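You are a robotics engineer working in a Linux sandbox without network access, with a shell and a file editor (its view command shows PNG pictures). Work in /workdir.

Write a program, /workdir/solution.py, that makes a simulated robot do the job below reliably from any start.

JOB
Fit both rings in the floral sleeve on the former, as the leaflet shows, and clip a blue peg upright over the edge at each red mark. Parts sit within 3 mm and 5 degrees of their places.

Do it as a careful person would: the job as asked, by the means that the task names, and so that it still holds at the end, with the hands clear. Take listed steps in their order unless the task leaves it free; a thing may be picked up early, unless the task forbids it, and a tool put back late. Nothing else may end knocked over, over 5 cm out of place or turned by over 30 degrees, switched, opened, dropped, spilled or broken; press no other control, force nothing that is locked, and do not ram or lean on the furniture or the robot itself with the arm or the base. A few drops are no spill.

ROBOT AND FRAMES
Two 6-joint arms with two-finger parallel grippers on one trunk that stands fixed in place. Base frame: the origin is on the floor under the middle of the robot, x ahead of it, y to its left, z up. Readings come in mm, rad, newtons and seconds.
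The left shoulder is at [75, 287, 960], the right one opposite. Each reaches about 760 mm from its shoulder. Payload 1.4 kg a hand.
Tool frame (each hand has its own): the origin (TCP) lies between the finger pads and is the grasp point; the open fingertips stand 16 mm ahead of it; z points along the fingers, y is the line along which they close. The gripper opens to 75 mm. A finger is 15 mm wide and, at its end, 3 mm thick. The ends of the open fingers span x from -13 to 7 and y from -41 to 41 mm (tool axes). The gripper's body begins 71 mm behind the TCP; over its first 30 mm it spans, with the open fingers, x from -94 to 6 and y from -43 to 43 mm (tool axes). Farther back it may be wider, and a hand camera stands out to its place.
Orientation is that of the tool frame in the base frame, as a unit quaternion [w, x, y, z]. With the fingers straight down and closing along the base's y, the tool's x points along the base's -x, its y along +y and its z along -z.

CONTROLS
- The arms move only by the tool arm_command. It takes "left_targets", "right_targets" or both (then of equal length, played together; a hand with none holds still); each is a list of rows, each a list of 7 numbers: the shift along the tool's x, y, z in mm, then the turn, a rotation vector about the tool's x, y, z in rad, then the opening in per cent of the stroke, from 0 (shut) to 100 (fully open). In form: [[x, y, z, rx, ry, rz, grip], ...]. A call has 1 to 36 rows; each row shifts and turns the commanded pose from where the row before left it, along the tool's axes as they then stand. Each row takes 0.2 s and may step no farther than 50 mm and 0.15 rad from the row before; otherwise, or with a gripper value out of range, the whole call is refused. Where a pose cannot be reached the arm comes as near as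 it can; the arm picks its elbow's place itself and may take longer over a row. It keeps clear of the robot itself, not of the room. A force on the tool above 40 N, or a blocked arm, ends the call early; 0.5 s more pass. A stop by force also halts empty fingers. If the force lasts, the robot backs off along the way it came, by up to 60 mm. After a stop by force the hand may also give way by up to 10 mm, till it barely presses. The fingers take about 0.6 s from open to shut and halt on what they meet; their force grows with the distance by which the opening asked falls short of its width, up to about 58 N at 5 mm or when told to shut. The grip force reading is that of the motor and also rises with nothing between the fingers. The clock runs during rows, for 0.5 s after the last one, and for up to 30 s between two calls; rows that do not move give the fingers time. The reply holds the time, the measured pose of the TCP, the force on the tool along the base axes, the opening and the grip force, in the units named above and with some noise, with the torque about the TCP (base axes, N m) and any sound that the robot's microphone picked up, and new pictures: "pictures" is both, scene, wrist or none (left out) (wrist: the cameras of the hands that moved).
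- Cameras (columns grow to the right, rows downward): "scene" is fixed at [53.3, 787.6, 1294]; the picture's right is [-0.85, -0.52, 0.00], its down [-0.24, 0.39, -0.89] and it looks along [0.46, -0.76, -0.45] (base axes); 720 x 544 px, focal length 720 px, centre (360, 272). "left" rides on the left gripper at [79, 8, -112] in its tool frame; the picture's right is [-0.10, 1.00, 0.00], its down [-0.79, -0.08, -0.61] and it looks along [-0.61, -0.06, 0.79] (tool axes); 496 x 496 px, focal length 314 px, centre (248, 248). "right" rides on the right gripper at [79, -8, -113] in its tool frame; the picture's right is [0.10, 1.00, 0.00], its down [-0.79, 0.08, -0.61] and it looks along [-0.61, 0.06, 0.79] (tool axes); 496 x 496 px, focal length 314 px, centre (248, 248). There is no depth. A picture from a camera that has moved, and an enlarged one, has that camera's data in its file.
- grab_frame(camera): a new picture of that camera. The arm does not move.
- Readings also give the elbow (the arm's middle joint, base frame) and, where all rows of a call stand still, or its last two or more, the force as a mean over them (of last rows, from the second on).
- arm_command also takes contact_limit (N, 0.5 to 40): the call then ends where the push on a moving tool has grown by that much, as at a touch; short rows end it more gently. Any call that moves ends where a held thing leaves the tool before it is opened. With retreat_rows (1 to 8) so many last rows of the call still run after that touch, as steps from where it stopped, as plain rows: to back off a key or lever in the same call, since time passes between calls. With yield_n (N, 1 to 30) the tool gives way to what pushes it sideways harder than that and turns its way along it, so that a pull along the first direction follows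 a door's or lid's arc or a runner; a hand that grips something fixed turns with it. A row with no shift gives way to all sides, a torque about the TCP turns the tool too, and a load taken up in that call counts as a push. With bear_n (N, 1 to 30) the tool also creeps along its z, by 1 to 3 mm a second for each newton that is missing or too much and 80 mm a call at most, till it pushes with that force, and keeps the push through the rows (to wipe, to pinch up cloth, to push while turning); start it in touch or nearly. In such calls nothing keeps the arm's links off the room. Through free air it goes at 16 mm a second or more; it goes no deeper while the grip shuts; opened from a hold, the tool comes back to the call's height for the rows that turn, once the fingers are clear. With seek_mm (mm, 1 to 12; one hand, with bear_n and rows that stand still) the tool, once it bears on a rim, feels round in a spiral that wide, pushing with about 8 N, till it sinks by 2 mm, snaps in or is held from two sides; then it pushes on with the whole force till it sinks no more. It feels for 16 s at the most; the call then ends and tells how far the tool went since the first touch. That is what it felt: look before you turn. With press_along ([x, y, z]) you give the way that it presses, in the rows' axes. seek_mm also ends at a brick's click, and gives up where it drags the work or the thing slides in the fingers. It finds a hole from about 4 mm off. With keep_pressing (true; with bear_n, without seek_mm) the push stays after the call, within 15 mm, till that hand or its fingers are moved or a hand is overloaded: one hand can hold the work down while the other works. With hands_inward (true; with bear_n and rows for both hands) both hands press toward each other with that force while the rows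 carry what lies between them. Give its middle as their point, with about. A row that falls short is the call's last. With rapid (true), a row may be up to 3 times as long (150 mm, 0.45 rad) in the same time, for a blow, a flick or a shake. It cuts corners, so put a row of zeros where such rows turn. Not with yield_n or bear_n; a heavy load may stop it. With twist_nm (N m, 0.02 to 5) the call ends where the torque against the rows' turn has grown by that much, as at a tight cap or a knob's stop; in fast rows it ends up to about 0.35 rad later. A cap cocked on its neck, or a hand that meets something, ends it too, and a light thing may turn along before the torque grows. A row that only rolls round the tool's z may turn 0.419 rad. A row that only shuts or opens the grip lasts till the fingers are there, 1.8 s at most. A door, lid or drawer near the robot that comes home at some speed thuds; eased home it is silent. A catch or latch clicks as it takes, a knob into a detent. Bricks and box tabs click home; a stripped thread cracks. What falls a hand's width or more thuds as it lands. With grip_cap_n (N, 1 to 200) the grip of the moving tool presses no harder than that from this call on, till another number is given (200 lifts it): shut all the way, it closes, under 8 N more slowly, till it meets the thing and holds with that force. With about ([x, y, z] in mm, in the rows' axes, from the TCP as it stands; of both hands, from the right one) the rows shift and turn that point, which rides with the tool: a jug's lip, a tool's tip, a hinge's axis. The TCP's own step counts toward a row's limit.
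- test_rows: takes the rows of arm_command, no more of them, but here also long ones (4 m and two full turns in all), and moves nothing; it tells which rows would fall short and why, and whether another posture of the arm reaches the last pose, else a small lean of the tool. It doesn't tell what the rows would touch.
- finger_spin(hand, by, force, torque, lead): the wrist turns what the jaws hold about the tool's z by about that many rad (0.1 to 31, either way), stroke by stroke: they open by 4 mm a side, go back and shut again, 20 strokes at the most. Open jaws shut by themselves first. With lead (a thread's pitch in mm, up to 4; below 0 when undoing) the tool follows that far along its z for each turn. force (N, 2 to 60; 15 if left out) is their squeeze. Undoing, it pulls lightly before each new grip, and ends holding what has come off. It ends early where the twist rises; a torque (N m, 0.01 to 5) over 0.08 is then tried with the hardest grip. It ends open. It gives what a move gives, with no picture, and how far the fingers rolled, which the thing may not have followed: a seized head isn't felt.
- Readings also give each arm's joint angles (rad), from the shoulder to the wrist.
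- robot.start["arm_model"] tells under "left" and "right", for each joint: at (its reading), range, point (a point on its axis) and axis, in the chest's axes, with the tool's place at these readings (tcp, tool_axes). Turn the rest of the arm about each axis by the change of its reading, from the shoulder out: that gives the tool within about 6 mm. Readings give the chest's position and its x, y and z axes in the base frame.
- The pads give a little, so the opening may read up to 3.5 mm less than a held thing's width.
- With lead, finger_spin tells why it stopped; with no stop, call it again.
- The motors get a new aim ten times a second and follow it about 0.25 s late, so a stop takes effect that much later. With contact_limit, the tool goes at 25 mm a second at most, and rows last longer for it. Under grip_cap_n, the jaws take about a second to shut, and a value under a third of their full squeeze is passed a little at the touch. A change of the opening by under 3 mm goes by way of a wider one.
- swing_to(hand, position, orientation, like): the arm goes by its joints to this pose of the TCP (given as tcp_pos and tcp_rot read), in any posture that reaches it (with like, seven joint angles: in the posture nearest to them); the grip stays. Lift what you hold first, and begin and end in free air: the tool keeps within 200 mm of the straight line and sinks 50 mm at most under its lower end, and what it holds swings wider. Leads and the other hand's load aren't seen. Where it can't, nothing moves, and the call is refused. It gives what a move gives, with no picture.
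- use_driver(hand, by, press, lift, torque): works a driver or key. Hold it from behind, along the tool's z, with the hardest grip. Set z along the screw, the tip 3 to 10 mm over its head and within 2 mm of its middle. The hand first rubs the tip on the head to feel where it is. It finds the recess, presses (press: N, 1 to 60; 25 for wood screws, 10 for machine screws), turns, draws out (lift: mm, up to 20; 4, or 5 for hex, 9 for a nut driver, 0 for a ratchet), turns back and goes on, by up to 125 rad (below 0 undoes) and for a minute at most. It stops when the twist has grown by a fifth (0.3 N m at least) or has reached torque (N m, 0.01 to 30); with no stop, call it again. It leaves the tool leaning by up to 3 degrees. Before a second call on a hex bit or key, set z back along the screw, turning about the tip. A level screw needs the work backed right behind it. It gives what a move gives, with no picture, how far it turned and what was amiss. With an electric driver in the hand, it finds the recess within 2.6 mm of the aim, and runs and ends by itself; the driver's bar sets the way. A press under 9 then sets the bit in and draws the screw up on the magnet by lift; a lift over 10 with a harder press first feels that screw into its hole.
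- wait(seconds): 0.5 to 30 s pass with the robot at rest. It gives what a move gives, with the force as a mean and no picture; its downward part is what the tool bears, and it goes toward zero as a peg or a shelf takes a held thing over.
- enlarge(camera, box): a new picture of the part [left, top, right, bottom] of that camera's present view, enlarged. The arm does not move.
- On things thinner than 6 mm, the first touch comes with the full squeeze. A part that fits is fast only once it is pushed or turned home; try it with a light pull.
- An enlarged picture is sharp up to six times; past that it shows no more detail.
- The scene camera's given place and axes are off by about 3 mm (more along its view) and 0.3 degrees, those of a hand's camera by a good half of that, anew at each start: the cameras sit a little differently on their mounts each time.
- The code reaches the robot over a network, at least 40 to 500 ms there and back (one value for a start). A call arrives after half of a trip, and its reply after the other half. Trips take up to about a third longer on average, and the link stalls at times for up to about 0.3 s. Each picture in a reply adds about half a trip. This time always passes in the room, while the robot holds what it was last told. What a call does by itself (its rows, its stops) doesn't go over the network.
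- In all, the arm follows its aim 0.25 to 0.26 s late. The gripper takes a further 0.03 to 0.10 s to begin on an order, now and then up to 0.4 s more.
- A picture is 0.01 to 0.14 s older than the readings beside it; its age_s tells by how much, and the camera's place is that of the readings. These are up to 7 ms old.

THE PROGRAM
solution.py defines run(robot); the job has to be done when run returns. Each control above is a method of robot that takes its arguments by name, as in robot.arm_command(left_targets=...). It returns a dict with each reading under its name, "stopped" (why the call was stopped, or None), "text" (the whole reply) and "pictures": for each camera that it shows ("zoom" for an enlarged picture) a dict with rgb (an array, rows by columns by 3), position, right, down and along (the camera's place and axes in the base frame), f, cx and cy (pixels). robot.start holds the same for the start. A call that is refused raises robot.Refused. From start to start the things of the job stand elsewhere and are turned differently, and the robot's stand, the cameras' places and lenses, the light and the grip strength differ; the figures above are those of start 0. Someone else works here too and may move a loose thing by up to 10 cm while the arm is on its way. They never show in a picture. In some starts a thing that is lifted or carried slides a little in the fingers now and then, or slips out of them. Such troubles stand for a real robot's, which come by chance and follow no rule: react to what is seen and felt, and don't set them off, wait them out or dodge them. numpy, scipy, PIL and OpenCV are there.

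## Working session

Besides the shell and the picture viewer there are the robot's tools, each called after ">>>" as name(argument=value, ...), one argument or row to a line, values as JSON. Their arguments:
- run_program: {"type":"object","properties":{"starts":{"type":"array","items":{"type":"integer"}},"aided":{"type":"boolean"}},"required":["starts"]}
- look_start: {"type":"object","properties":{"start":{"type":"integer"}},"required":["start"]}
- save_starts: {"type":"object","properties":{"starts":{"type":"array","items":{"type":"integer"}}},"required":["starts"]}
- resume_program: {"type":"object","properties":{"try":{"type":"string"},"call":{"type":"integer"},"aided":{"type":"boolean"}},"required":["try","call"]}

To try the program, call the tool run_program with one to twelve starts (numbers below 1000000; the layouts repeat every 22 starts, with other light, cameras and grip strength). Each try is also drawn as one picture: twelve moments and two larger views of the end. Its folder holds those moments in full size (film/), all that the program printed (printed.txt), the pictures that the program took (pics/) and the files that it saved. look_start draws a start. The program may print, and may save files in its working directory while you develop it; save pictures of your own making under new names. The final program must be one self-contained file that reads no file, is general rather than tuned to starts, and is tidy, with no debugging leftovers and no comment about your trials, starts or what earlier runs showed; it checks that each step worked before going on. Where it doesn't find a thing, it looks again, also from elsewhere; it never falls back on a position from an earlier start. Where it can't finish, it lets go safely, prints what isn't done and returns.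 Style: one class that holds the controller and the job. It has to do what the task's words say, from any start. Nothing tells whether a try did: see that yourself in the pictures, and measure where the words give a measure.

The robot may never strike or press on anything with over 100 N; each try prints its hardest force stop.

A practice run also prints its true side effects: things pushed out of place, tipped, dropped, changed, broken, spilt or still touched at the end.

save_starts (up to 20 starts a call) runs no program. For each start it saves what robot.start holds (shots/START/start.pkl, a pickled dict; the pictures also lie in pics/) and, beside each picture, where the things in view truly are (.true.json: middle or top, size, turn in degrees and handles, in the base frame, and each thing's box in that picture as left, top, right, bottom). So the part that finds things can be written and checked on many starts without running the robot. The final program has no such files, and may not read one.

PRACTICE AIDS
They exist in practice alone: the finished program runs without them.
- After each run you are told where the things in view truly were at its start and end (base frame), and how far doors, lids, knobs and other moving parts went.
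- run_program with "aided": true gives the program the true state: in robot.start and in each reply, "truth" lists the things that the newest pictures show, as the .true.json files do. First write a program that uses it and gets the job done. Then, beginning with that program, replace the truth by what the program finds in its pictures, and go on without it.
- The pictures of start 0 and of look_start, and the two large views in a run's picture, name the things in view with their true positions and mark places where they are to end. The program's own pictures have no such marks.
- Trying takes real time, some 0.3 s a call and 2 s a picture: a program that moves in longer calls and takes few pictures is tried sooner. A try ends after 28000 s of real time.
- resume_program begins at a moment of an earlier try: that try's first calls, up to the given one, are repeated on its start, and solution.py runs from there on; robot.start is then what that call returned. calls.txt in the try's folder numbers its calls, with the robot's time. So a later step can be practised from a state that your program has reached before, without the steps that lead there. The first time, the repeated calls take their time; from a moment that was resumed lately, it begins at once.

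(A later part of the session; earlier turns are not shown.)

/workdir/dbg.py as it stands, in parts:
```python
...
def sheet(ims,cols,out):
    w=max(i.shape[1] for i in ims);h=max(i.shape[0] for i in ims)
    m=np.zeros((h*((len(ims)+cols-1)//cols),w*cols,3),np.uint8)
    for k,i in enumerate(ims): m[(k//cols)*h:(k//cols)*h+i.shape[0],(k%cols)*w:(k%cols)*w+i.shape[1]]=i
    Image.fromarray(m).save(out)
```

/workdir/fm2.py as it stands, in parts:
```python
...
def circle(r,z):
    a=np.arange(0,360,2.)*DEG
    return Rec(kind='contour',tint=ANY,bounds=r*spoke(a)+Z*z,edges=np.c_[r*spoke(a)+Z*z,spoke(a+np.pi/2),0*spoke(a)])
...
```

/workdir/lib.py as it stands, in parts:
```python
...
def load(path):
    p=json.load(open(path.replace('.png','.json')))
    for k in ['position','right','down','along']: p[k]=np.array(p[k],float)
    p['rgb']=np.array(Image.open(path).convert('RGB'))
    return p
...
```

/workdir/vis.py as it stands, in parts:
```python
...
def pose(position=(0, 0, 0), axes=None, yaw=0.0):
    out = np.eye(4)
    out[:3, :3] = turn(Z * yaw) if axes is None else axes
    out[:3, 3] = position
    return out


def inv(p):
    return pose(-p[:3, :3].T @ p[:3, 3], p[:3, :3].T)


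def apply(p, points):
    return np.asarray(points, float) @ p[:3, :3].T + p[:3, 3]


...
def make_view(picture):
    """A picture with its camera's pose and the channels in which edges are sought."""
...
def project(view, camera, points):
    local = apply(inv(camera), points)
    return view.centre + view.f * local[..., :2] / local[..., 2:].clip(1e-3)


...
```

View /workdir/start0/pics/000_scene.png

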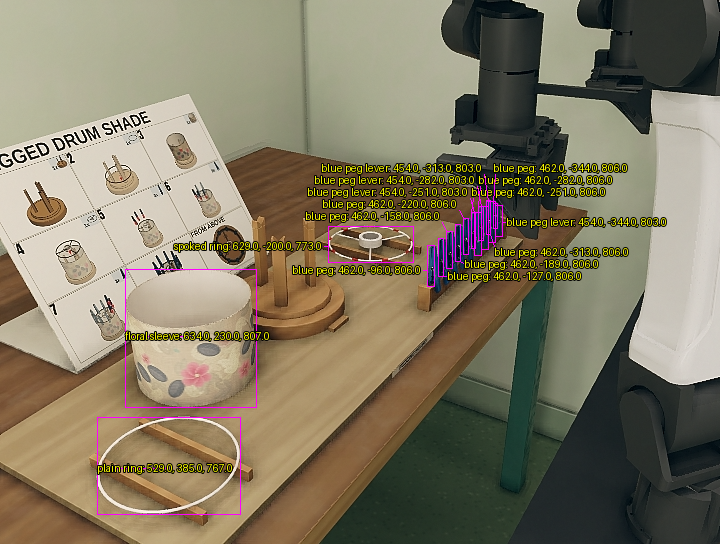

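```bash
cd /workdir && ls runs runs/014_start4 runs/014_start4/film runs/012_start4 && cat runs/014_start4/log.txt | head -150; cat lib.py dbg.py mont.py montf.py; ls old
```

```text
runs:
002_start18
002_start2
004_start19
005_start13
005_start14
005_start18
006_start0
007_start19
008_start3
009_start3
010_start2
011_start4
012_start10
013_start4
014_start4
015_start4
016_start4
017_start4

runs/014_start4:
L001_r.jpg
L002_l.jpg
L003_l.jpg
L004_r.jpg
L005_r.jpg
L006_r.jpg
L007_r.jpg
L008_l.jpg
L009_l.jpg
L010_r.jpg
L011_l.jpg
L012_r.jpg
L013_l.jpg
L014_r.jpg
L015_l.jpg
L016_l.jpg
L017_r.jpg
L018_l.jpg
L019_r.jpg
L020_r.jpg
L021_r.jpg
L022_r.jpg
L023_l.jpg
L024_l.jpg
L025_r.jpg
L026_l.jpg
L027_r.jpg
L028_l.jpg
L029_r.jpg
L030_l.jpg
L031_l.jpg
L032_r.jpg
L033_l.jpg
calls.txt
film
film.png
log.txt
pics
printed.txt
sends.txt
solution.py
state_138_turn0.pkl
state_151_picked.pkl
state_167_clipped.pkl
state_181_turned.pkl
state_195_picked.pkl
state_212_clipped.pkl
state_229_turned.pkl

runs/014_start4/film:
00_0s.png
01_27s.png
02_51s.png
03_71s.png
04_97s.png
05_119s.png
06_155s.png
07_184s.png
08_228s.png
09_273s.png
10_343s.png
11_382s.png
import numpy as np, json, cv2
from PIL import Image
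def load(path):
    p=json.load(open(path.replace('.png','.json')))
    for k in ['position','right','down','along']: p[k]=np.array(p[k],float)
    p['rgb']=np.array(Image.open(path).convert('RGB'))
    return p
def ray(p,u,v):
    d=p['right']*(u-p['cx'])/p['f']+p['down']*(v-p['cy'])/p['f']+p['along']
    return d/np.linalg.norm(d)
def onz(p,u,v,z):
    d=ray(p,u,v); return p['position']+d*(z-p['position'][2])/d[2]
def proj(p,X):
    d=np.asarray(X)-p['position']; z=d@p['along']
    return np.stack([p['cx']+p['f']*(d@p['right'])/z,p['cy']+p['f']*(d@p['down'])/z],-1)
def tri(obs):
    A=np.zeros((3,3));b=np.zeros(3)
    for p,u,v in obs:
        d=ray(p,u,v);M=np.eye(3)-np.outer(d,d);A+=M;b+=M@p['position']
    return np.linalg.solve(A,b)
from vis import *
from lib import load
from PIL import Image
np.set_printoptions(precision=2,suppress=True,linewidth=200)
def draw(view,edges,hit=None,sc=1.5,flip=False):
    im=cv2.resize(view.rgb,None,fx=sc,fy=sc,interpolation=cv2.INTER_CUBIC).copy()
    for i,p in enumerate(edges.pixel):
        c=(0,255,0) if hit is None or hit[i] else (255,0,255)
        q=((p+0.5)*sc-0.5).round().astype(int)
        cv2.rectangle(im,(int(q[0]),int(q[1])),(int(q[0])+1,int(q[1])+1),c,-1)
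    return im[::-1,::-1] if flip else im
def sheet(ims,cols,out):
    w=max(i.shape[1] for i in ims);h=max(i.shape[0] for i in ims)
    m=np.zeros((h*((len(ims)+cols-1)//cols),w*cols,3),np.uint8)
    for k,i in enumerate(ims): m[(k//cols)*h:(k//cols)*h+i.shape[0],(k%cols)*w:(k%cols)*w+i.shape[1]]=i
    Image.fromarray(m).save(out)
import sys
from PIL import Image
# usage: mont.py out cols scale files...
out,cols,sc=sys.argv[1],int(sys.argv[2]),float(sys.argv[3]); fs=sys.argv[4:]
ims=[Image.open(f).convert('RGB') for f in fs]
ims=[i.resize((int(i.width*sc),int(i.height*sc)),Image.LANCZOS) for i in ims]
w=max(i.width for i in ims);h=max(i.height for i in ims)
m=Image.new('RGB',(w*cols,h*((len(ims)+cols-1)//cols)))
for k,i in enumerate(ims): m.paste(i,((k%cols)*w,(k//cols)*h))
m.save(out)
import sys
from PIL import Image
# usage: montf.py out cols scale files...   (each picture turned by 180 degrees)
out,cols,sc=sys.argv[1],int(sys.argv[2]),float(sys.argv[3]); fs=sys.argv[4:]
ims=[Image.open(f).convert('RGB').rotate(180) for f in fs]
ims=[i.resize((int(i.width*sc),int(i.height*sc)),Image.LANCZOS) for i in ims]
w=max(i.width for i in ims);h=max(i.height for i in ims)
m=Image.new('RGB',(w*cols,h*((len(ims)+cols-1)//cols)))
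for k,i in enumerate(ims): m.paste(i,((k%cols)*w,(k//cols)*h))
m.save(out)
core.py
dev.py
job.py
kit.py
pegs.py
vis.pyls: cannot access 'runs/012_start4': No such file or directory
```

```bash
cd /workdir && cat runs/014_start4/log.txt | grep -v '    s ' | cut -c1-210 | head -150; cat runs/014_start4/printed.txt | head -30
```

```text
[123 t199] UNREACH right [[-6.43, 0.21]]
[127 t200]   L1r sc0.61 [ 2.4 -2.5 -0.9][-0.3  0.1 -0.1] board:223/0.73 former:184/0.80 sleeve:130/0.90 spoked:248/0.86
[129 t204]    settled 2 [-0.7 -0.1 -1.8] [-0.1  0.   0. ]
[132 t208]    settled 2 [ 0.2  1.6 -2.2] [ 0.5 -0.3 -0.2]
[133 t209] grip 3.2 57.8
[133 t209] pinch error [0.6  1.54 1.25] [ 0.32 -0.36  0.2 ]
[134 t212] turned [-0.96  2.04  0.76] [ 0.24 -0.4   0.72] [-4.7, -4.0, 0.0] [-0.06, 0.09, 0.08]
[135 t212]   L2l sc0.70 [-0.6  0.2  0. ][-0.   0.   0.1] board:144/0.92 former:154/0.89 sleeve:181/0.97 spoked:85/0.68
[135 t212] placed spoked [-1.43 -0.52 -0.28] 0.44 85 0.68
[135 t212] placed sleeve [-1.71 -0.51  1.25] 0.24 181 0.97
[138 t217]   L3l sc0.50 [-0.6 -0.4  0.1][ 0.  -0.1  0. ] board:142/0.98 former:316/0.66 sleeve:269/0.99 spoked:314/0.19
[138 t217] former [ 0.76  0.81 -0.22] -40.09 -39.2
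[138 t217] placed spoked [-1.41 -0.56 -0.23] 0.44 314 0.19
[138 t217] placed sleeve [-1.88  0.54  1.18] 0.37 269 0.99
[138 t217] === saved turn0
[138 t217] tilt 41.0
[140 t224]   L4r sc0.51 [-3.3  2.8  2. ][-0.1 -0.8  0.5] board:46/0.78
[142 t228]    settled 2 [1.7 0.2 1.4] [-0.1 -0.1 -0.1]
[146 t232]    settled 3 [ 1.2 -0.1  0.6] [-0.1  0.6  0.1]
[147 t232]   L5r sc0.51 [-0.1  0.3  1. ][ 0.1 -0.2 -0.1] board:47/0.79
[148 t235] grip 6.2 57.8
[150 t236]   L6r sc0.42 [ 0.1  0.1 -0.3][-0.1  0.  -0.1] board:35/0.69
[150 t236]   L6r sc0.54 [ 0.5 -0.1  0.9][ 0.3 -0.6 -0.6] load:75/0.68
[150 t236] hold [-0.21  1.12 18.16] [ 0.02 -0.19  0.5 ]
[151 t242] === saved picked
[153 t245]   L7r sc0.39 [ 1.3 -2.2 -0.8][-0.1 -0.  -0.4] board:194/0.90 former:154/0.23 sleeve:103/0.91 spoked:230/0.23
[153 t245]   L7r sc0.36 [ 0.7  0.4 -0.4][ 0.7 -1.2  0.6] load:103/0.49
[154 t245]   L8l sc0.48 [ 0.2 -0.3  0.3][ 0.1 -0.   0. ] board:53/1.00 former:249/0.62 sleeve:241/0.95 spoked:304/0.26
[154 t245]   L8l sc0.76 [-0.7 -2.8  0.2][-0.4 -0.3  0.7] load:64/0.95
[154 t245] peg error [-3.06 -2.33 -3.81] [ 0.24 -0.48 -0.92]
[158 t254]    settled 4 [ 0.  -0.2  0.5] [ 0.3 -0.5  0.8]
[159 t254]   L9l sc0.45 [ 0.3 -0.   0.2][ 0.1 -0.   0.1] board:51/1.00 former:252/0.60 sleeve:220/0.97 spoked:281/0.22
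[159 t254]   L9l sc0.78 [-0.  -0.1  0.1][ 0.  -0.1 -0.2] load:62/0.95
[159 t254] peg error [-0.05 -0.42  0.24] [ 0.28 -0.51  1.25]
[161 t259]   L10r sc0.38 [ 0.1 -1.2 -0.6][-0.1  0.2 -0.3] board:186/0.88 former:262/0.32 sleeve:119/0.90 spoked:246/0.24
[161 t259]   L10r sc0.34 [ 0.4 -0.2  0.3][ 0.5  0.6 -0. ] load:97/0.43
[162 t259]   L11l sc0.48 [ 0.2 -0.2  0.2][ 0.1 -0.1 -0.1] board:19/1.00 former:250/0.60 sleeve:196/0.96 spoked:224/0.28
[162 t259]   L11l sc0.79 [-0.9  0.2 -0.5][ 0.3  0.3 -0. ] load:59/0.98
[162 t259] peg error [-1.17 -1.93 -0.11] [0.01 0.07 0.97]
[163 t265]    settled 1 [-0.6 -0.5  0.6] [ 0.4 -0.3  0.4]
[166 t267]   L12r sc0.39 [ 0.7 -0.3 -0.1][-0.  -0.1 -0.1] board:99/1.00 former:117/0.32 sleeve:90/0.86 spoked:151/0.15 8:112/0.40
[167 t267]   L13l sc0.50 [ 0.  -0.   0.1][ 0.1 -0.  -0. ] board:45/0.98 former:245/0.62 sleeve:216/0.96 spoked:263/0.23 8:76/0.96
[167 t267] peg placed [ 0.54  0.43 -0.54] [-0.45  0.81 -0.5 ] 0.96
[167 t267] placed spoked [-1.31 -0.53 -0.15] 0.44 263 0.23
[167 t267] placed sleeve [-1.21  0.12  1.06] 0.55 216 0.96
[167 t267] === saved clipped
[170 t275]   L14r sc0.34 [0.4 1.2 0.1][-0.1 -0.2 -0. ] board:184/0.80 former:162/0.19 sleeve:106/0.85 spoked:220/0.25 8:93/0.31
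[171 t278]    settled 1 [-0.3 -1.3  2.1] [ 0.  -0.3  0.2]
[173 t281]    settled 1 [0.1 0.1 0.3] [ 0.7 -0.6  0.5]
[174 t283] grip 13.0 25.9
[174 t283] pinch error [0.18 1.35 0.29] [ 0.25 -1.16 -0.42]
[175 t286] turned [0.93 2.6  0.75] [ 0.68 -0.43  0.83] [0.0, 0.0, 0.9] [0.02, -0.03, 0.04]
[176 t286]   L15l sc0.67 [-0.5  0.3  0.2][-0.  -0.   0.1] board:145/0.98 former:164/0.81 sleeve:171/0.89 spoked:90/0.44
[176 t286] placed spoked [-1.13  0.23 -0.13] 0.44 90 0.44
[176 t286] placed sleeve [0.26 1.76 0.99] 0.75 171 0.89
[179 t291]   L16l sc0.49 [-0.4  0.3  0.2][-0.  -0.   0.1] board:146/0.95 former:360/0.57 sleeve:306/0.93 spoked:332/0.26 8:84/0.58
[179 t291] former [ 0.42  0.98 -0.24] -80.4 -77.95
[179 t291] placed spoked [-1.11  0.2  -0.21] 0.44 332 0.26
[179 t291] placed sleeve [0.1  1.7  1.02] 0.43 306 0.93
[180 t291]   L17r sc0.29 [-0.6 -1.   0.9][-0.1 -0.  -0.1] board:13/1.00 former:76/0.16 sleeve:61/0.85 spoked:129/0.19 8:110/0.37
[181 t291]   L18l sc0.43 [-0.3  0.2  0.2][ 0.  -0.1  0. ] board:31/1.00 former:295/0.46 sleeve:262/0.96 spoked:348/0.27 8:84/0.52
[181 t291] peg placed [-0.27  0.32 -0.27] [-0.91 -1.11 -0.19] 0.52
[181 t291] placed spoked [-1.11  0.2  -0.21] 0.44 348 0.27
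[181 t291] placed sleeve [0.42 1.61 0.97] 0.4 262 0.96
[181 t291] === saved turned
[181 t291] tilt 41.0
[183 t303]   L19r sc0.51 [-0.3 -1.5 -0. ][ 0.1  0.1 -0.3] board:109/0.78
[187 t309]    settled 4 [1.9 0.2 0.7] [ 0.  -0.2  0. ]
[190 t312]    settled 2 [0.4 0.9 0.5] [-0.1  0.3 -0.2]
[191 t312]   L20r sc0.52 [ 0.2  0.6 -0.8][-0.1  0.   0.1] board:105/0.86
[192 t315] grip 6.7 58.0
[194 t316]   L21r sc0.49 [-0.1 -0.6 -0.3][ 0.1  0.  -0. ] board:87/0.74
[194 t316]   L21r sc0.54 [ 1.1 -2.2  1.8][-3.7 -1.4 -0. ] load:78/0.67
[194 t316] hold [-0.28  0.92 17.2 ] [ 3.98 -0.23  0.63]
[195 t321] === saved picked
[195 t321] UNREACH right [[-2.84, 0.21], [2.73, 0.41]]
[197 t324]   L22r sc0.43 [ 4.3 -2.2  0.9][ 0.1 -0.2 -0.3] board:216/0.92 former:133/0.44 sleeve:105/0.89 spoked:219/0.28 8:72/0.40
[197 t324]   L22r sc0.31 [ 0.7 -0.5  0.1][-0.6 -0.3  0.2] load:105/0.37
[198 t324]   L23l sc0.46 [0.1 0.1 0. ][-0.  -0.1  0.1] board:66/1.00 former:328/0.51 sleeve:250/0.93 spoked:312/0.29 8:84/0.56
[198 t324]   L23l sc0.73 [-1.8 -2.   0. ][-2.8  2.5  0.9] load:64/0.97
[198 t324] peg error [-1.31 -1.75 -6.28] [-3.23  0.28 -1.09]
[203 t335]    settled 5 [-0.1 -1.6 -0.2] [-0.7  0.1 -0.6]
[204 t335]   L24l sc0.47 [0.2 0.  0.1][-0.  -0.1  0. ] board:57/1.00 former:318/0.53 sleeve:248/0.96 spoked:281/0.30 8:84/0.57
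[204 t335]   L24l sc0.75 [0.  0.5 0. ][ 0.   0.1 -0.1] load:59/0.93
[204 t335] peg error [-0.17 -0.78 -0.34] [-0.8   0.26 -0.56]
[206 t340]   L25r sc0.42 [-0.9 -0.1 -0.1][-0.1  0.2  0.1] board:212/0.88 former:168/0.46 sleeve:118/0.86 spoked:227/0.24 8:61/0.48
[206 t340]   L25r sc0.38 [ 0.7 -0.5 -1.2][-0.5 -0.7  0.1] load:105/0.50
[207 t340]   L26l sc0.49 [0.1 0.1 0.1][ 0.  -0.1 -0. ] board:16/1.00 former:268/0.60 sleeve:207/0.91 spoked:177/0.32 8:84/0.58
[207 t340]   L26l sc0.79 [-0.8  0.5 -0.4][0.3 0.4 0. ] load:57/1.00
[207 t340] peg error [-2.83 -2.98  1.68] [-1.    0.79 -0.69]
[208 t346]    settled 1 [ 0.3  0.9 -0.7] [ 0.1  0.1 -0. ]
[211 t348]   L27r sc0.40 [-0.2  0.1  0.1][ 0. -0. -0.] board:115/1.00 former:120/0.47 sleeve:86/0.81 spoked:163/0.23 8:68/0.41 7:112/0.38
[212 t348]   L28l sc0.50 [0.1 0.7 0.3][-0. -0.  0.] board:43/0.98 former:256/0.55 sleeve:228/0.93 spoked:226/0.31 8:84/0.52 7:68/0.94
[212 t348] peg placed [-0.08 -0.33  0.27] [-0.31 -1.3  -0.15] 0.94
[212 t348] placed spoked [-1.31 -0.07 -0.17] 0.44 226 0.31
[212 t348] placed sleeve [0.31 1.05 1.  ] 0.48 228 0.93
[212 t348] === saved clipped
[215 t356]   L29r sc0.42 [-0.1  0.1  0.1][-0.1 -0.1 -0.2] board:194/0.89 former:84/0.48 sleeve:105/0.83 spoked:186/0.32 8:39/0.49 7:83/0.29
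[218 t362]    settled 3 [-0.3 -1.   1.1] [-0.4  0.1  0.1]
[221 t366]    settled 2 [-2.6  0.5  1.4] [-0.3 -0.4  0. ]
[222 t367] grip 12.9 27.2
[222 t367] pinch error [-1.51  2.35  3.22] [-0.27 -0.65 -0.01]
[223 t370] turned [-0.26  3.43  1.65] [ 0.47 -0.33  0.58] [-4.5, -2.9, 1.0] [0.0, -0.02, 0.02]
[224 t370]   L30l sc0.71 [-0.3  0.2  0. ][-0.  -0.   0.1] board:142/1.00 former:143/0.94 sleeve:167/0.95 spoked:79/0.39
[224 t370] placed spoked [-1.07  1.13 -0.37] 0.44 79 0.39
[224 t370] placed sleeve [-0.26  1.89  0.84] 0.49 167 0.95
[227 t376]   L31l sc0.57 [-0.2  0.3  0.3][-0.  -0.   0.1] board:144/0.92 former:370/0.95 sleeve:273/0.95 spoked:335/0.27 8:62/0.44 7:84/0.58
[227 t376] former [ 0.63  0.92 -0.07] -120.98 -117.35
[227 t376] placed spoked [-1.07  1.11 -0.38] 0.44 335 0.27
[227 t376] placed sleeve [-0.5   1.97  1.01] 0.44 273 0.95
[228 t376]   L32r sc0.38 [-0.7  0.   0. ][-0.2 -0.1  0.1] board:15/1.00 former:59/0.80 sleeve:55/0.75 spoked:128/0.30 8:85/0.40 7:112/0.39
[229 t376]   L33l sc0.53 [-0.1  0.3  0.2][-0.  -0.1  0.1] board:31/1.00 former:309/0.94 sleeve:231/0.92 spoked:336/0.30 8:62/0.45 7:84/0.54
[229 t376] peg placed [-1.15  0.46 -0.91] [-0.56 -1.62  1.01] 0.54
[229 t376] placed spoked [-1.25  1.14 -0.44] 0.44 336 0.3
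[229 t376] placed sleeve [-0.41  1.98  0.93] 0.39 231 0.92
[229 t376] === saved turned
```

```bash
cd /workdir && cat runs/013_start4/log.txt | grep -v '    s ' | cut -c1-200 | head -170; grep -n "def turn_former" -A45 runs/012_start10/solution.py | head -80
```

```text
[2 t2] mount left [  79.63    8.45 -112.15] [  78.99    6.91 -112.08] 0.78
[4 t4] mount right [  78.69   -6.49 -110.51] [  80.3    -7.34 -111.69] 0.83
[4 t4]   L1r sc0.64 [-632.7   60.9 -747.5][ 1.3 -0.3  2.9] board:686/0.89 former:362/0.92 plain:103/0.85 spoked:317/0.96
[6 t10]   L2l sc0.64 [18.   2.4 -5.6][ 0.1  1.4 -2.5] board:593/0.82 former:690/0.96 spoked:289/0.96
[8 t15]   L3l sc0.79 [ 3.4 -6.2  2.1][-0.3 -0.8 -0.1] board:345/0.95 former:524/0.98 plain:162/1.00 spoked:220/1.00 sleeve:322/0.98
[8 t15] === saved survey
[10 t19]   L4r sc0.68 [  4.1 -11.1  -3.5][-0.4 -1.1 -0.2] board:388/0.81 former:723/0.96 plain:214/0.85 spoked:84/1.00 sleeve:211/0.82
[12 t23]   L5l sc0.79 [ 2.9 -1.1 -0.2][-0.1 -0.1  0.2] board:371/0.99 former:521/0.99 plain:288/1.00 sleeve:242/0.99
[12 t23] plan plain 44.0 -64.7 6 44.0
[14 t27]   L6l sc0.73 [-1.4 -0.5  0.2][-0.1  0.3 -0.1] board:154/0.98 former:271/0.84 plain:169/0.93 sleeve:150/0.99
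[16 t30]   L7l sc0.70 [-0.1 -1.  -0. ][-0.1 -0.  -0. ] board:156/0.96 former:222/0.82 plain:190/0.87 sleeve:86/0.99
[18 t34]    settled 2 [ 0.2  0.5 -0.4] [0.1 0.6 0.1]
[20 t36]    settled 1 [-0.   0.6 -0.1] [ 0.2  0.3 -0.1]
[21 t37] grip 1.8 57.5
[24 t42]   L8l sc0.62 [-1.5 -0.1 -3.3][0.6 0.4 0.4] board:323/0.84 former:296/0.84 spoked:375/0.98
[24 t42]   L8l sc0.67 [ 1.  -2.9 -0. ][-0.4  0.  -2.3] load:161/0.92
[25 t42]   L9r sc0.67 [-0.1 -0.5  0.2][-0.  0.  0.] board:224/0.83 former:676/0.91 sleeve:144/0.76
[25 t42]   L9r sc0.76 [-0.3  0.5  0.2][0.1 0.1 0.4] load:194/1.00
[27 t49]   L10l sc0.61 [ 1.6  2.1 -1.4][-0.1  0.1  0. ] board:308/0.83 former:263/0.86 spoked:234/0.89
[27 t49]   L10l sc0.74 [ 0.1  0.3 -0.3][-0.2  0.   0.1] load:123/0.90
[28 t49]   L11r sc0.61 [-0.3 -0.3  0. ][ 0. -0.  0.] board:110/0.95 former:546/0.78
[28 t49]   L11r sc0.78 [-0.1 -0.9 -0.5][ 0.2 -0.1 -0.2] load:150/0.96
[28 t49] lower [ 2.86 -4.39 -8.69] [-0.11 -0.6  -0.26]
[33 t59]    settled 5 [ 0.1 -0.2 -0.8] [0.1 0.1 0.5]
[34 t59]   L12r sc0.60 [-0.2 -0.3  0.1][0.  0.  0.1] board:109/0.91 former:523/0.77 sleeve:6/1.00
[34 t59]   L12r sc0.78 [ 0.1 -0.3  0.2][-0.1  0.1 -0. ] load:146/0.99
[34 t59] lower [-0.08  0.09 -0.94] [0.22 0.01 0.55]
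[37 t64]   L13r sc0.65 [-0.   0.3 -0.2][ 0.  0. -0.] board:113/0.92 former:676/0.76 sleeve:50/0.84 plain:217/0.99
[37 t64] placed plain [-0.52 -0.44  2.65] 0.03 217 0.99
[37 t64] === saved fit_plain_ring
[39 t69]   L14l sc0.78 [-0.6 -0.9 -0.2][-0.1  0.1 -0. ] board:344/0.96 former:704/0.97 spoked:226/0.99 sleeve:313/0.99 plain:208/0.98
[39 t69] plan sleeve 48.0 -64.7 6 48.0
[41 t73]   L15l sc0.74 [-0.2 -1.5 -0.3][ 0.1 -0.  -0.2] board:86/0.87 former:593/0.90 spoked:118/0.97 sleeve:121/0.98 plain:155/0.96
[43 t76]   L16l sc0.73 [-0.3  1.2  0.2][ 0.  -0.1  0.2] board:112/0.89 former:628/0.90 spoked:119/0.97 sleeve:129/0.95 plain:176/0.99
[44 t79]    settled 1 [-1.3 -0.5 -2.3] [-0.2 -0.4 -0.3]
[48 t84]    settled 3 [-0.3 -0.8  0.1] [-0.3  0.2 -0.2]
[49 t85] grip 0.6 55.9
[52 t90]   L17l sc0.56 [-1.4  1.2  0.8][-0.  -0.2  0.1] board:102/0.73 spoked:119/0.97
[52 t90]   L17l sc0.77 [2.1 1.3 3. ][ 0.6 -1.3  0.1] load:116/0.95
[53 t90]   L18r sc0.63 [ 0.   0.5 -0.3][0.1 0.1 0.1] board:269/0.81 former:723/0.77 plain:220/1.00
[53 t90]   L18r sc0.68 [ 1.9 -2.7 -0.4][ 0.3 -0.5 -2.1] load:130/0.88
[55 t95]   L19l sc0.60 [ 0.6  0.4 -0. ][-0.1 -0.   0.1] board:260/0.87 former:139/0.89 spoked:232/0.98
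[55 t95]   L19l sc0.77 [-0.2 -0.2  0.4][-0.1 -0.  -0. ] load:118/0.97
[56 t95]   L20r sc0.44 [-0.2  0.1  0. ][0.  0.  0.1] board:120/0.82 former:675/0.57 plain:218/0.50
[56 t95]   L20r sc0.75 [-0.5 -0.7  0.7][-0.2 -0.3 -0.1] load:249/0.94
[56 t95] lower [ 5.43 -3.98 -3.48] [-0.38 -0.81 -0.03]
[61 t104]    settled 5 [-0.1 -0.4  2.8] [-0.  -0.1 -0.4]
[62 t104]   L21r sc0.44 [-0.3  0.1  0. ][0.  0.  0.1] board:118/0.81 former:636/0.64 plain:222/0.31
[62 t104]   L21r sc0.71 [-0.7 -0.3  0.2][-0.4  0.4  0. ] load:249/0.94
[62 t104] lower [ 0.65 -0.06  2.61] [ 0.33 -0.53 -0.41]
[67 t112]    settled 5 [-1.6  1.3 -0.4] [0.4 0.3 0.3]
[68 t112]   L22r sc0.43 [-0.2  0.2 -0. ][0.  0.  0.1] board:117/0.79 former:636/0.58 plain:218/0.46
[68 t112]   L22r sc0.72 [-0.1 -0.6 -0.1][-0.2 -0.1 -0. ] load:249/0.93
[68 t112] lower [-1.41  1.98 -0.34] [0.58 0.39 0.29]
[73 t120]    settled 5 [ 0.3 -0.  -3. ] [ 0.3  0.1 -0.1]
[74 t120]   L23r sc0.46 [-0.   0.1  0. ][-0.  0.  0.] board:118/0.78 former:653/0.61 plain:218/0.52
[74 t120]   L23r sc0.73 [-0.5  0.2 -0.4][0.1 0.1 0. ] load:250/0.95
[74 t120] lower [ 0.72 -0.25 -2.59] [ 0.13 -0.01 -0.12]
[79 t127]    settled 5 [-0.1 -0.3  0.5] [ 0.3  0.3 -0. ]
[80 t127]   L24r sc0.44 [0.2 0.  0. ][ 0. -0. -0.] board:118/0.79 former:651/0.63 plain:220/0.33
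[80 t127]   L24r sc0.72 [-0.2 -1.1  0.8][-0.1  0.1 -0.1] load:248/0.96
[80 t127] lower [ 0.1   0.78 -0.37] [0.38 0.18 0.02]
[82 t131]   L25r sc0.43 [0.  0.1 0.1][-0. -0.  0.] board:111/0.82 former:644/0.65 plain:215/0.27
[82 t131]   L25r sc0.74 [-0.3  1.6  0.9][0.3 0.2 0.1] load:238/0.94
[85 t136]   L26r sc0.72 [-0.1  0.   0. ][ 0.  -0.1  0. ] board:89/0.92 former:343/0.89 plain:12/1.00 sleeve:267/0.95
[85 t136] placed sleeve [-1.3  -0.78  3.54] 0.49 267 0.95
[85 t136] === saved fit_sleeve
[87 t141]   L27l sc0.65 [ 1.9 -0.6  0.2][ 0.1  0.1 -0.2] board:547/0.88 former:428/0.97 spoked:381/0.99 plain:61/0.79 sleeve:306/0.96
[89 t145]   L28r sc0.65 [ 0.  -4.8 -0.4][-0.5  0.3 -0.5] board:416/0.85 former:355/0.91 spoked:375/0.99 plain:36/0.75 sleeve:185/0.97
[89 t145] hold 40.0 4.9
[91 t150]   L29r sc0.71 [-0.2 -2.3  0.3][ 0.  -0.3  0.1] board:210/0.85 former:65/0.94 spoked:314/0.94 sleeve:61/0.93
[93 t154]   L30r sc0.68 [-0.1 -0.  -0.5][-0.1  0.1 -0. ] board:224/0.85 former:67/0.93 spoked:363/0.91 sleeve:50/0.94
[93 t154]    settled 0 [-0.9 -0.2  1.5] [-0.  -0.   0.2]
[95 t158]    settled 1 [ 0.3  0.1 -0.5] [-0.2  0.7 -0.1]
[96 t160] grip 38.6 57.9
[99 t164]   L31r sc0.61 [ 0.1 -0.3 -0.5][-0.3 -0.4  0.3] board:17/1.00 former:254/0.77 plain:20/0.45 sleeve:174/0.88
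[99 t164]   L31r sc0.54 [-0.6 -0.4  0. ][-0.2 -0.2  0.1] load:314/0.72
[100 t164]   L32l sc0.69 [ 0.1 -0.2  0.1][-0.  -0.   0.1] board:66/0.95 former:312/0.88 plain:25/0.60 sleeve:226/0.91
[100 t164]   L32l sc0.71 [ 0.6  0.9 -0.5][ 0.   0.2 -0.2] load:283/0.92
[100 t164] lower [ 2.14  4.9  -5.21] [ 0.39 -0.43 -0.04]
[105 t175]    settled 5 [0.9 0.1 0.7] [ 0.4 -0.4  0.1]
[106 t175]   L33l sc0.69 [-0.1  0.2 -0.2][0.  0.  0.1] board:70/0.96 former:293/0.87 plain:27/0.56 sleeve:224/0.89
[106 t175]   L33l sc0.73 [ 0.5 -1.7  0.1][ 0.1 -0.1 -0.2] load:269/0.91
[106 t175] lower [0.44 1.97 0.61] [ 0.26 -0.23  0.31]
[111 t183]    settled 5 [-1.  -0.6 -7.6] [-0.5  1.2 -0.1]
[112 t183]   L34l sc0.71 [-0.   0.3  0. ][-0.  -0.   0.1] board:68/0.97 former:296/0.89 plain:27/0.67 sleeve:225/0.93
[112 t183]   L34l sc0.69 [1.5 0.  1.7][ 0.  -0.5 -0.2] load:269/0.89
[112 t183] lower [-2.48 -0.5  -9.32] [-0.55  1.63  0.07]
[117 t191]    settled 5 [1.  0.4 1.2] [ 0.3 -0.2  0.2]
[118 t191]   L35l sc0.70 [0.  0.3 0.1][-0.   0.   0.1] board:68/0.97 former:290/0.89 plain:25/0.52 sleeve:222/0.90
[118 t191]   L35l sc0.75 [-0.2  0.1 -0.2][0.  0.1 0.1] load:273/0.92
[118 t191] lower [1.09 0.36 1.36] [ 0.31 -0.33  0.1 ]
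[120 t195]   L36l sc0.69 [-0.1  0.4  0.1][-0.   0.   0.1] board:67/0.97 former:283/0.87 plain:24/0.54 sleeve:218/0.90
[120 t195]   L36l sc0.68 [-0.6 -0.4 -1.6][-0.1  0.3  0.1] load:267/0.85
[123 t199]   L37l sc0.70 [-0.   0.5  0.1][-0.   0.   0.1] board:66/0.97 former:299/0.87 plain:25/0.48 sleeve:230/0.93 spoked:339/0.88
[123 t199] placed spoked [-0.16  0.24  2.14] 0.11 339 0.88
[123 t199] placed sleeve [-1.17  1.99  2.79] 0.6 230 0.93
[123 t199] === saved fit_spoked_ring
```

```bash
cd /workdir && python3 reach3.py | grep -v "placeB\|pickB"; ls -l --time-style=full-iso runs/005_start1*/calls.txt runs/002*/calls.txt runs/005_start1*/pics/00[0-1]*png | cut -c30-
```

```text
(634, 40)
  l placeA 60:51-85 80:44-85 90:42-85 100:40-85 110:41-85 120:43-85 130:51-85 140:  -   150:  -   160:  -   180:  -  
  l pickA   0:36-85 1:41-85 2:46-85 3:51-85 4:56-85 5:62-85 6:70-85 7:79-85 8:  -  
  l post   100:66-85 120:43-85 140:36-85 160:35-85 180:38-85 200:50-85 220:85-85 240:  -   260:  -  
  r placeA 60:  -   80:  -   90:80-85 100:70-85 110:62-85 120:57-85 130:53-85 140:50-85 150:49-85 160:49-85 180:59-85
  r pickA   0: 0-12 1: 0-17 2: 0-23 3: 0-29 4: 0-36 5: 0-45 6: 0-53 7: 0-62 8: 0-68
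  r post   100:  -   120:  -   140:  -   160:70-85 180:50-85 200:43-85 220:43-85 240:49-85 260:68-85
(684, 40)
  l placeA 60:63-85 80:54-85 90:52-85 100:51-85 110:52-85 120:56-85 130:67-85 140:  -   150:  -   160:  -   180:  -  
  l pickA   0:48-85 1:53-85 2:57-85 3:62-85 4:68-85 5:76-85 6:  -   7:  -   8:  -  
  l post   100:84-85 120:57-85 140:46-85 160:44-85 180:48-85 200:62-85 220:  -   240:  -   260:  -  
  r placeA 60:  -   80:  -   90:  -   100:82-85 110:73-85 120:66-85 130:62-85 140:60-85 150:59-85 160:61-85 180:78-85
  r pickA   0:  -   1:  -   2: 0- 2 3: 0- 7 4: 0-14 5: 0-24 6: 0-37 7: 0-51 8: 0-64
  r post   100:  -   120:  -   140:  -   160:83-85 180:60-85 200:53-85 220:53-85 240:62-85 260:  -  
(634, -10)
  l placeA 60:54-85 80:47-85 90:46-85 100:46-85 110:47-85 120:53-85 130:70-85 140:  -   150:  -   160:  -   180:  -  
  l pickA   0:44-85 1:49-85 2:54-85 3:60-85 4:67-85 5:75-85 6:  -   7:  -   8:  -  
  l post   100:66-85 120:46-85 140:40-85 160:40-85 180:45-85 200:61-85 220:  -   240:  -   260:  -  
  r placeA 60:  -   80:80-85 90:69-85 100:61-85 110:55-85 120:50-85 130:47-85 140:45-85 150:43-85 160:44-85 180:55-85
  r pickA   0: 0-20 1: 0-26 2: 0-33 3: 0-41 4: 0-50 5: 0-59 6: 0-65 7: 0-71 8: 0-78
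  r post   100:  -   120:  -   140:  -   160:56-85 180:42-85 200:38-85 220:38-85 240:45-85 260:66-85
(634, -60)
  l placeA 60:58-85 80:52-85 90:51-85 100:52-85 110:56-85 120:67-85 130:  -   140:  -   150:  -   160:  -   180:  -  
  l pickA   0:52-85 1:58-85 2:64-85 3:71-85 4:84-85 5:  -   6:  -   7:  -   8:  -  
  l post   100:69-85 120:51-85 140:45-85 160:46-85 180:53-85 200:76-85 220:  -   240:  -   260:  -  
  r placeA 60:  -   80:69-85 90:60-85 100:54-85 110:48-85 120:45-85 130:42-85 140:40-85 150:38-85 160:39-85 180:51-85
  r pickA   0: 0-31 1: 0-38 2: 0-47 3: 0-55 4: 0-63 5: 0-69 6: 0-75 7: 0-82 8: 0-84
  r post   100:  -   120:  -   140:80-85 160:46-85 180:36-85 200:33-85 220:35-85 240:42-85 260:66-85
(684, -60)
  l placeA 60:70-85 80:63-85 90:62-85 100:64-85 110:69-85 120:79-85 130:  -   140:  -   150:  -   160:  -   180:  -  
  l pickA   0:64-85 1:70-85 2:78-85 3:  -   4:  -   5:  -   6:  -   7:  -   8:  -  
  l post   100:  -   120:64-85 140:55-85 160:55-85 180:64-85 200:  -   220:  -   240:  -   260:  -  
  r placeA 60:  -   80:82-85 90:71-85 100:63-85 110:58-85 120:54-85 130:51-85 140:49-85 150:50-85 160:52-85 180:78-85
  r pickA   0: 0- 8 1: 0-16 2: 0-27 3: 0-41 4: 0-54 5: 0-66 6: 3-76 7: 7-83 8:12-84
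  r post   100:  -   120:  -   140:  -   160:58-85 180:46-85 200:43-85 220:45-85 240:56-85 260:85-85
(534, -110)
  l placeA 60:44-85 80:40-85 90:39-85 100:41-85 110:46-85 120:63-85 130:  -   140:  -   150:  -   160:  -   180:  -  
  l pickA   0:44-85 1:50-85 2:57-85 3:64-85 4:73-85 5:  -   6:  -   7:  -   8:  -  
  l post   100:44-85 120:36-85 140:34-85 160:36-85 180:46-85 200:77-85 220:  -   240:  -   260:  -  
  r placeA 60:62-85 80:42-85 90:36-85 100:31-85 110:26-85 120:23-85 130:19-85 140:16-85 150:12-85 160: 8-85 180: 1-84
  r pickA   0: 0-41 1: 0-48 2: 0-54 3: 0-61 4: 0-68 5: 0-75 6: 0-83 7: 0-84 8: 0-85
  r post   100:  -   120:  -   140:19-84 160:12-85 180:10-85 200:10-85 220:10-85 240:12-85 260:17-85
(584, -110)
  l placeA 60:53-85 80:49-85 90:49-85 100:51-85 110:57-85 120:75-85 130:  -   140:  -   150:  -   160:  -   180:  -  
  l pickA   0:52-85 1:58-85 2:65-85 3:74-85 4:  -   5:  -   6:  -   7:  -   8:  -  
  l post   100:58-85 120:45-85 140:42-85 160:44-85 180:54-85 200:82-85 220:  -   240:  -   260:  -  
  r placeA 60:72-85 80:51-85 90:44-85 100:39-85 110:35-85 120:31-85 130:28-85 140:25-85 150:23-85 160:21-85 180:18-84
  r pickA   0: 0-46 1: 0-52 2: 0-58 3: 0-64 4: 0-70 5: 0-77 6: 0-85 7: 0-84 8: 0-85
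  r post   100:  -   120:  -   140:42-85 160:26-85 180:21-85 200:20-85 220:21-85 240:26-85 260:42-85
(684, -110)
  l placeA 60:76-85 80:70-85 90:70-85 100:73-85 110:81-85 120:  -   130:  -   140:  -   150:  -   160:  -   180:  -  
  l pickA   0:74-85 1:  -   2:  -   3:  -   4:  -   5:  -   6:  -   7:  -   8:  -  
  l post   100:  -   120:69-85 140:61-85 160:63-85 180:76-85 200:  -   220:  -   240:  -   260:  -  
  r placeA 60:  -   80:72-85 90:63-85 100:57-85 110:52-85 120:49-85 130:47-85 140:46-85 150:46-85 160:49-85 180:  -  
  r pickA   0: 0-22 1: 0-35 2: 0-49 3: 0-62 4: 2-72 5: 6-81 6:10-84 7:16-85 8:20-85
  r post   100:  -   120:  -   140:76-85 160:50-85 180:41-85 200:39-85 220:43-85 240:55-85 260:  -  
96 1970-01-01 00:00:00.000000000 +0000 runs/002_start18/calls.txt
96 1970-01-01 00:00:00.000000000 +0000 runs/002_start2/calls.txt
28 1970-01-01 00:00:00.000000000 +0000 runs/005_start13/calls.txt
67 1970-01-01 00:00:00.000000000 +0000 runs/005_start13/pics/000_left.png
14 1970-01-01 00:00:00.000000000 +0000 runs/005_start13/pics/000_right.png
87 1970-01-01 00:00:00.000000000 +0000 runs/005_start13/pics/000_scene.png
22 1970-01-01 00:00:00.000000000 +0000 runs/005_start13/pics/001_zoom.png
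28 1970-01-01 00:00:00.000000000 +0000 runs/005_start14/calls.txt
39 1970-01-01 00:00:00.000000000 +0000 runs/005_start14/pics/000_left.png
58 1970-01-01 00:00:00.000000000 +0000 runs/005_start14/pics/000_right.png
70 1970-01-01 00:00:00.000000000 +0000 runs/005_start14/pics/000_scene.png
91 1970-01-01 00:00:00.000000000 +0000 runs/005_start14/pics/001_zoom.png
28 1970-01-01 00:00:00.000000000 +0000 runs/005_start18/calls.txt
21 1970-01-01 00:00:00.000000000 +0000 runs/005_start18/pics/000_left.png
26 1970-01-01 00:00:00.000000000 +0000 runs/005_start18/pics/000_right.png
89 1970-01-01 00:00:00.000000000 +0000 runs/005_start18/pics/000_scene.png
49 1970-01-01 00:00:00.000000000 +0000 runs/005_start18/pics/001_zoom.png
```

```bash
cd /workdir && grep -n "post" runs/012_start10/solution.py | tail -30; tail -60 runs/012_start10/log.txt 2>/dev/null | cut -c1-200; tail -40 runs/012_start10/printed.txt | cut -c1-200
```

```text
511:def former_solids(posts=True):
513:    for k in range(3 * posts):
621:    def posture(self, hand, q, play=None):
636:        """Covariance of the reading errors between two lists of postures."""
648:        here = self.posture(hand, arm.q)
662:        here = self.posture(hand, arm.q if q is None else q, play)
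739:            rates = carry(tool[:3, :3] @ point) @ self.posture(hand, arm.q).jacobian / within[:, None]
854:    def post(az,z): return P(42*spoke(az*DEG)+Z*z,az-180,30)
855:    j.set_grip(h,40); j.go(h,post(240,170)); j.look(h); j.settle(h,post(240,160),spread(1,2),tries=3)
856:    j.go(h,post(240,118),pace=10); j.settle(h,post(240,118),spread(1,2),tries=3); state('free')
859:        j.go(h,post(az,118),pace=5); state(az); 
862:        j.go(h,post(210,z),pace=5); state(z)
863:    j.go(h,post(210,118),pace=5); j.set_grip(h,40,rest=4); state('open'); j.go(h,post(210,190)); yaw(0)
mount left [  78.32    7.1  -111.21] [  78.44    6.73 -111.9 ] 0.7749499521058915
  L1 l t3 sc0.80 [-2.4  0.1 -0.1][ 0.5 -1.8  0.4] board:263/0.97 former:5/1.00 plain:288/1.00 sleeve:232/0.96 
mount right [  76.73   -9.91 -110.6 ] [  80.64   -8.95 -111.28] 0.8297931704865363
  L2 r t3 sc0.73 [ 1.1  0.7 -0.2][-0.   2.6  4.8] board:506/0.93 former:407/0.98 spoked:354/0.99 sleeve:145/0.94 
  L3 l t13 sc0.66 [-0.9  0.2 -0.4][ 0.2 -0.1  0.2] board:466/0.88 former:707/0.96 spoked:249/0.98 sleeve:267/0.94 
  L4 r t20 sc0.75 [ 2.4 -7.1 -0.9][-0.7 -1.  -0.2] board:266/0.91 former:703/0.94 plain:158/0.99 spoked:91/1.00 sleeve:193/0.94 
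  L5 r t26 sc0.70 [ 2.1 -0.2  1.8][-0.1  0.2  0.1] board:187/0.87 former:465/0.94 plain:182/0.90 sleeve:235/0.96 
free [-20.63 -35.98 117.75] hd 60.8 [1.9, 0.8, -0.1] [-0.01, -0.04, -0.03] 40.1
held [-20.7  -35.59 117.76] hd 60.5 [0.0, 0.6, 0.5] [0.02, -0.21, 0.01] 17.4
235 [-24.51 -33.8  118.01] hd 55.5 [3.6, -0.1, 0.2] [0.12, 0.24, 0.15] 17.4
230 [-27.44 -32.26 117.89] hd 50.9 [2.8, -1.1, -0.9] [0.09, 0.2, 0.14] 17.4
225 [-29.42 -29.86 117.72] hd 46.0 [3.5, 0.1, -0.7] [0.07, 0.12, 0.2] 17.4
220 [-31.73 -26.85 117.69] hd 40.7 [2.2, -1.1, -0.6] [0.12, 0.07, 0.19] 17.4
215 [-33.99 -24.29 117.98] hd 35.9 [1.9, -1.1, -0.6] [0.16, 0.09, 0.2] 17.4
210 [-36.63 -20.71 117.87] hd 31.1 [2.6, -0.6, -0.8] [0.13, 0.1, 0.15] 17.4
  L6 l t55 sc0.66 [-0.2 -0.3 -0.2][-0.  -0.1 -0. ] board:419/0.87 former:651/0.97 spoked:198/0.98 sleeve:261/0.98 
former [-1.63 -0.91  0.  ] -27.485772383742514
124 [-37.   -21.21 118.69] hd 30.7 [1.0, -0.6, -4.5] [0.09, -0.12, 0.04] 17.4
130 [-37.46 -21.16 120.3 ] hd 30.6 [1.4, 0.5, -5.3] [0.07, -0.17, 0.06] 17.4
136 [-38.15 -21.08 124.19] hd 30.4 [1.2, 0.0, -6.9] [0.08, -0.16, 0.08] 17.5
142 [-45.55 -26.1  126.78] hd 30.6 [2.5, 0.2, -4.5] [-0.13, 0.01, 0.05] 17.4
148 [-49.46 -25.54 127.91] hd 31.2 [-0.2, 0.3, -5.5] [-0.1, 0.09, 0.09] 17.4
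open [-37.53 -21.05 120.35] hd 29.2 [-0.2, 0.4, 1.4] [-0.01, 0.05, -0.02] 39.3
  L7 l t80 sc0.53 [-0.3 -0.4 -0.1][ 0.  -0.1 -0.1] board:467/0.83 former:725/0.54 spoked:264/0.98 sleeve:260/0.95 
former [-1.6  -1.31  0.  ] -25.634670518888555
Traceback (most recent call last):
  File "solution.py", line 867, in run
    r=robot.grab_frame(camera='scene'); print(r['time_s'],[(x['centre'],) for x in r['truth'] if x['name']=='blue peg'][:3],[x for x in r['truth'] if x['name']=='blue peg lever'][:1])
                                              ~^^^^^^^^^^
KeyError: 'time_s'
```

```bash
cd /workdir && python3 mont.py /tmp/a.png 2 1 runs/014_start4/film/08_228s.png runs/014_start4/film/10_343s.png runs/014_start4/film/07_184s.png runs/014_start4/film/11_382s.png; python3 -c "
from PIL import Image
print(Image.open('/tmp/a.png').size)"
```

```text
(1280, 800)
```

View /tmp/a.png

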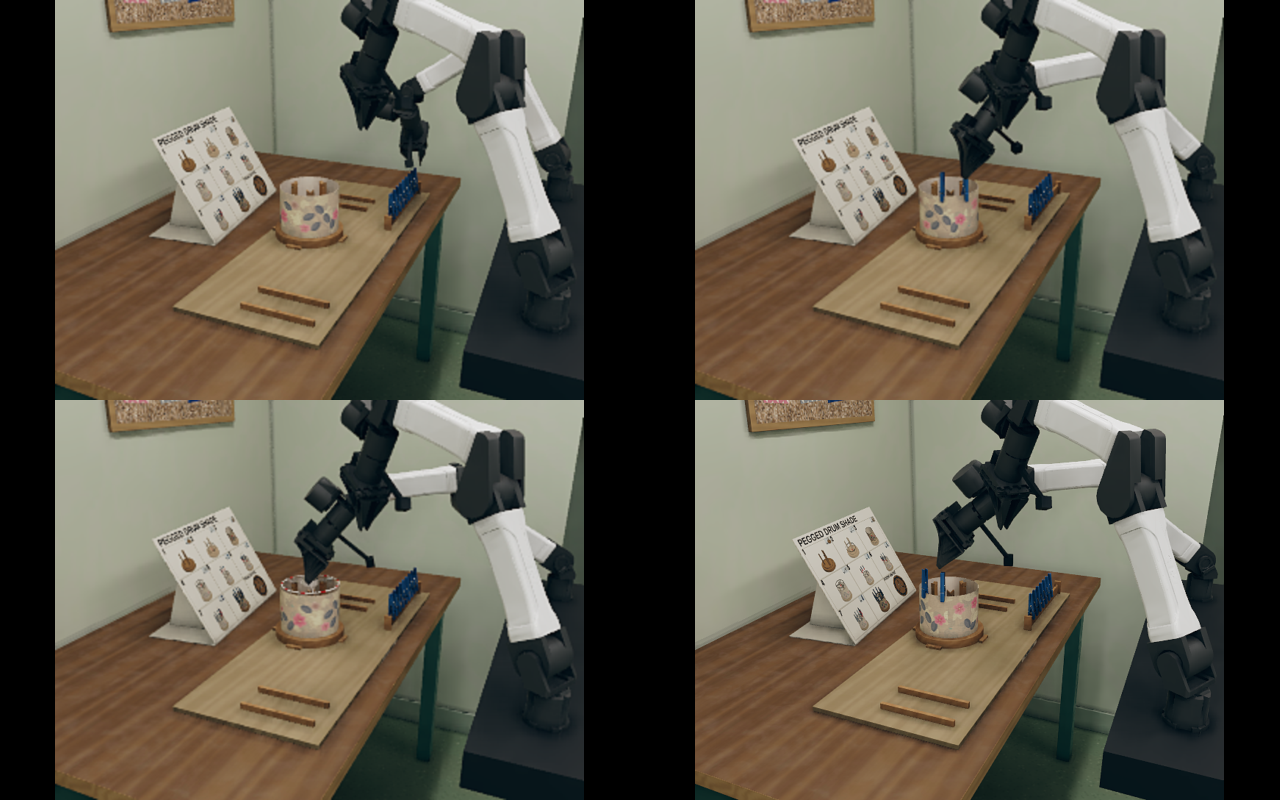

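```bash
cd /workdir && cat > stalk.py <<'EOF'
from kit import *
import pickle,sys
from PIL import Image
ims=[]
for s in (0,3,7,9,12,17):
    st=pickle.load(open(f'shots/{s}/start.pkl','rb'))
    v=make_view(st['pictures']['scene'])
    for h in ('left','right'):
        cam=make_view(st['pictures'][h]).pose
        w,x,y,z=st[h+'_tcp_rot']; T=pose(st[h+'_tcp_pos'],Rotation.from_quat([x,y,z,w]).as_matrix())
        c=project(v,v.pose,cam[:3,3])
        if not((c>30).all() and (c<v.size-30).all()): continue
        d=apply(inv(v.pose),cam[:3,3])[2]; half=int(v.f*110/d); sc=220/half
        im=Image.fromarray(v.rgb).crop((int(c[0])-half,int(c[1])-half,int(c[0])+half,int(c[1])+half)).resize((440,440),Image.BICUBIC)
        a=(255*(np.array(im)/255.)**0.6).astype(np.uint8)
        for p in apply(cam,list(product((-11,11),repeat=3))):
            q=((project(v,v.pose,p)-c.astype(int)+half+0.5)*sc).astype(int); cv2.circle(a,tuple(map(int,q)),2,(255,0,0),-1)
        for p in apply(T,[[x,0,-112] for x in range(-40,80,10)]+[[0,0,0],[6,43,-71],[6,-43,-71]]):
            q=((project(v,v.pose,p)-c.astype(int)+half+0.5)*sc).astype(int); cv2.circle(a,tuple(map(int,q)),2,(0,255,0),-1)
        ims.append(a); print(s,h,d)
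from dbg import sheet
sheet(ims[:6],3,'/tmp/a.png')
EOF
python3 stalk.py
```

```text
0 left 648.2255942360138
3 left 1440.3867261452363
3 right 1712.186786246875
7 left 885.9245421411551
7 right 1411.1343540886678
9 left 1889.021218730618
9 right 2238.7548260818403
12 left 697.4203117694718
17 left 1943.5850042363613
17 right 2285.568782022536
```

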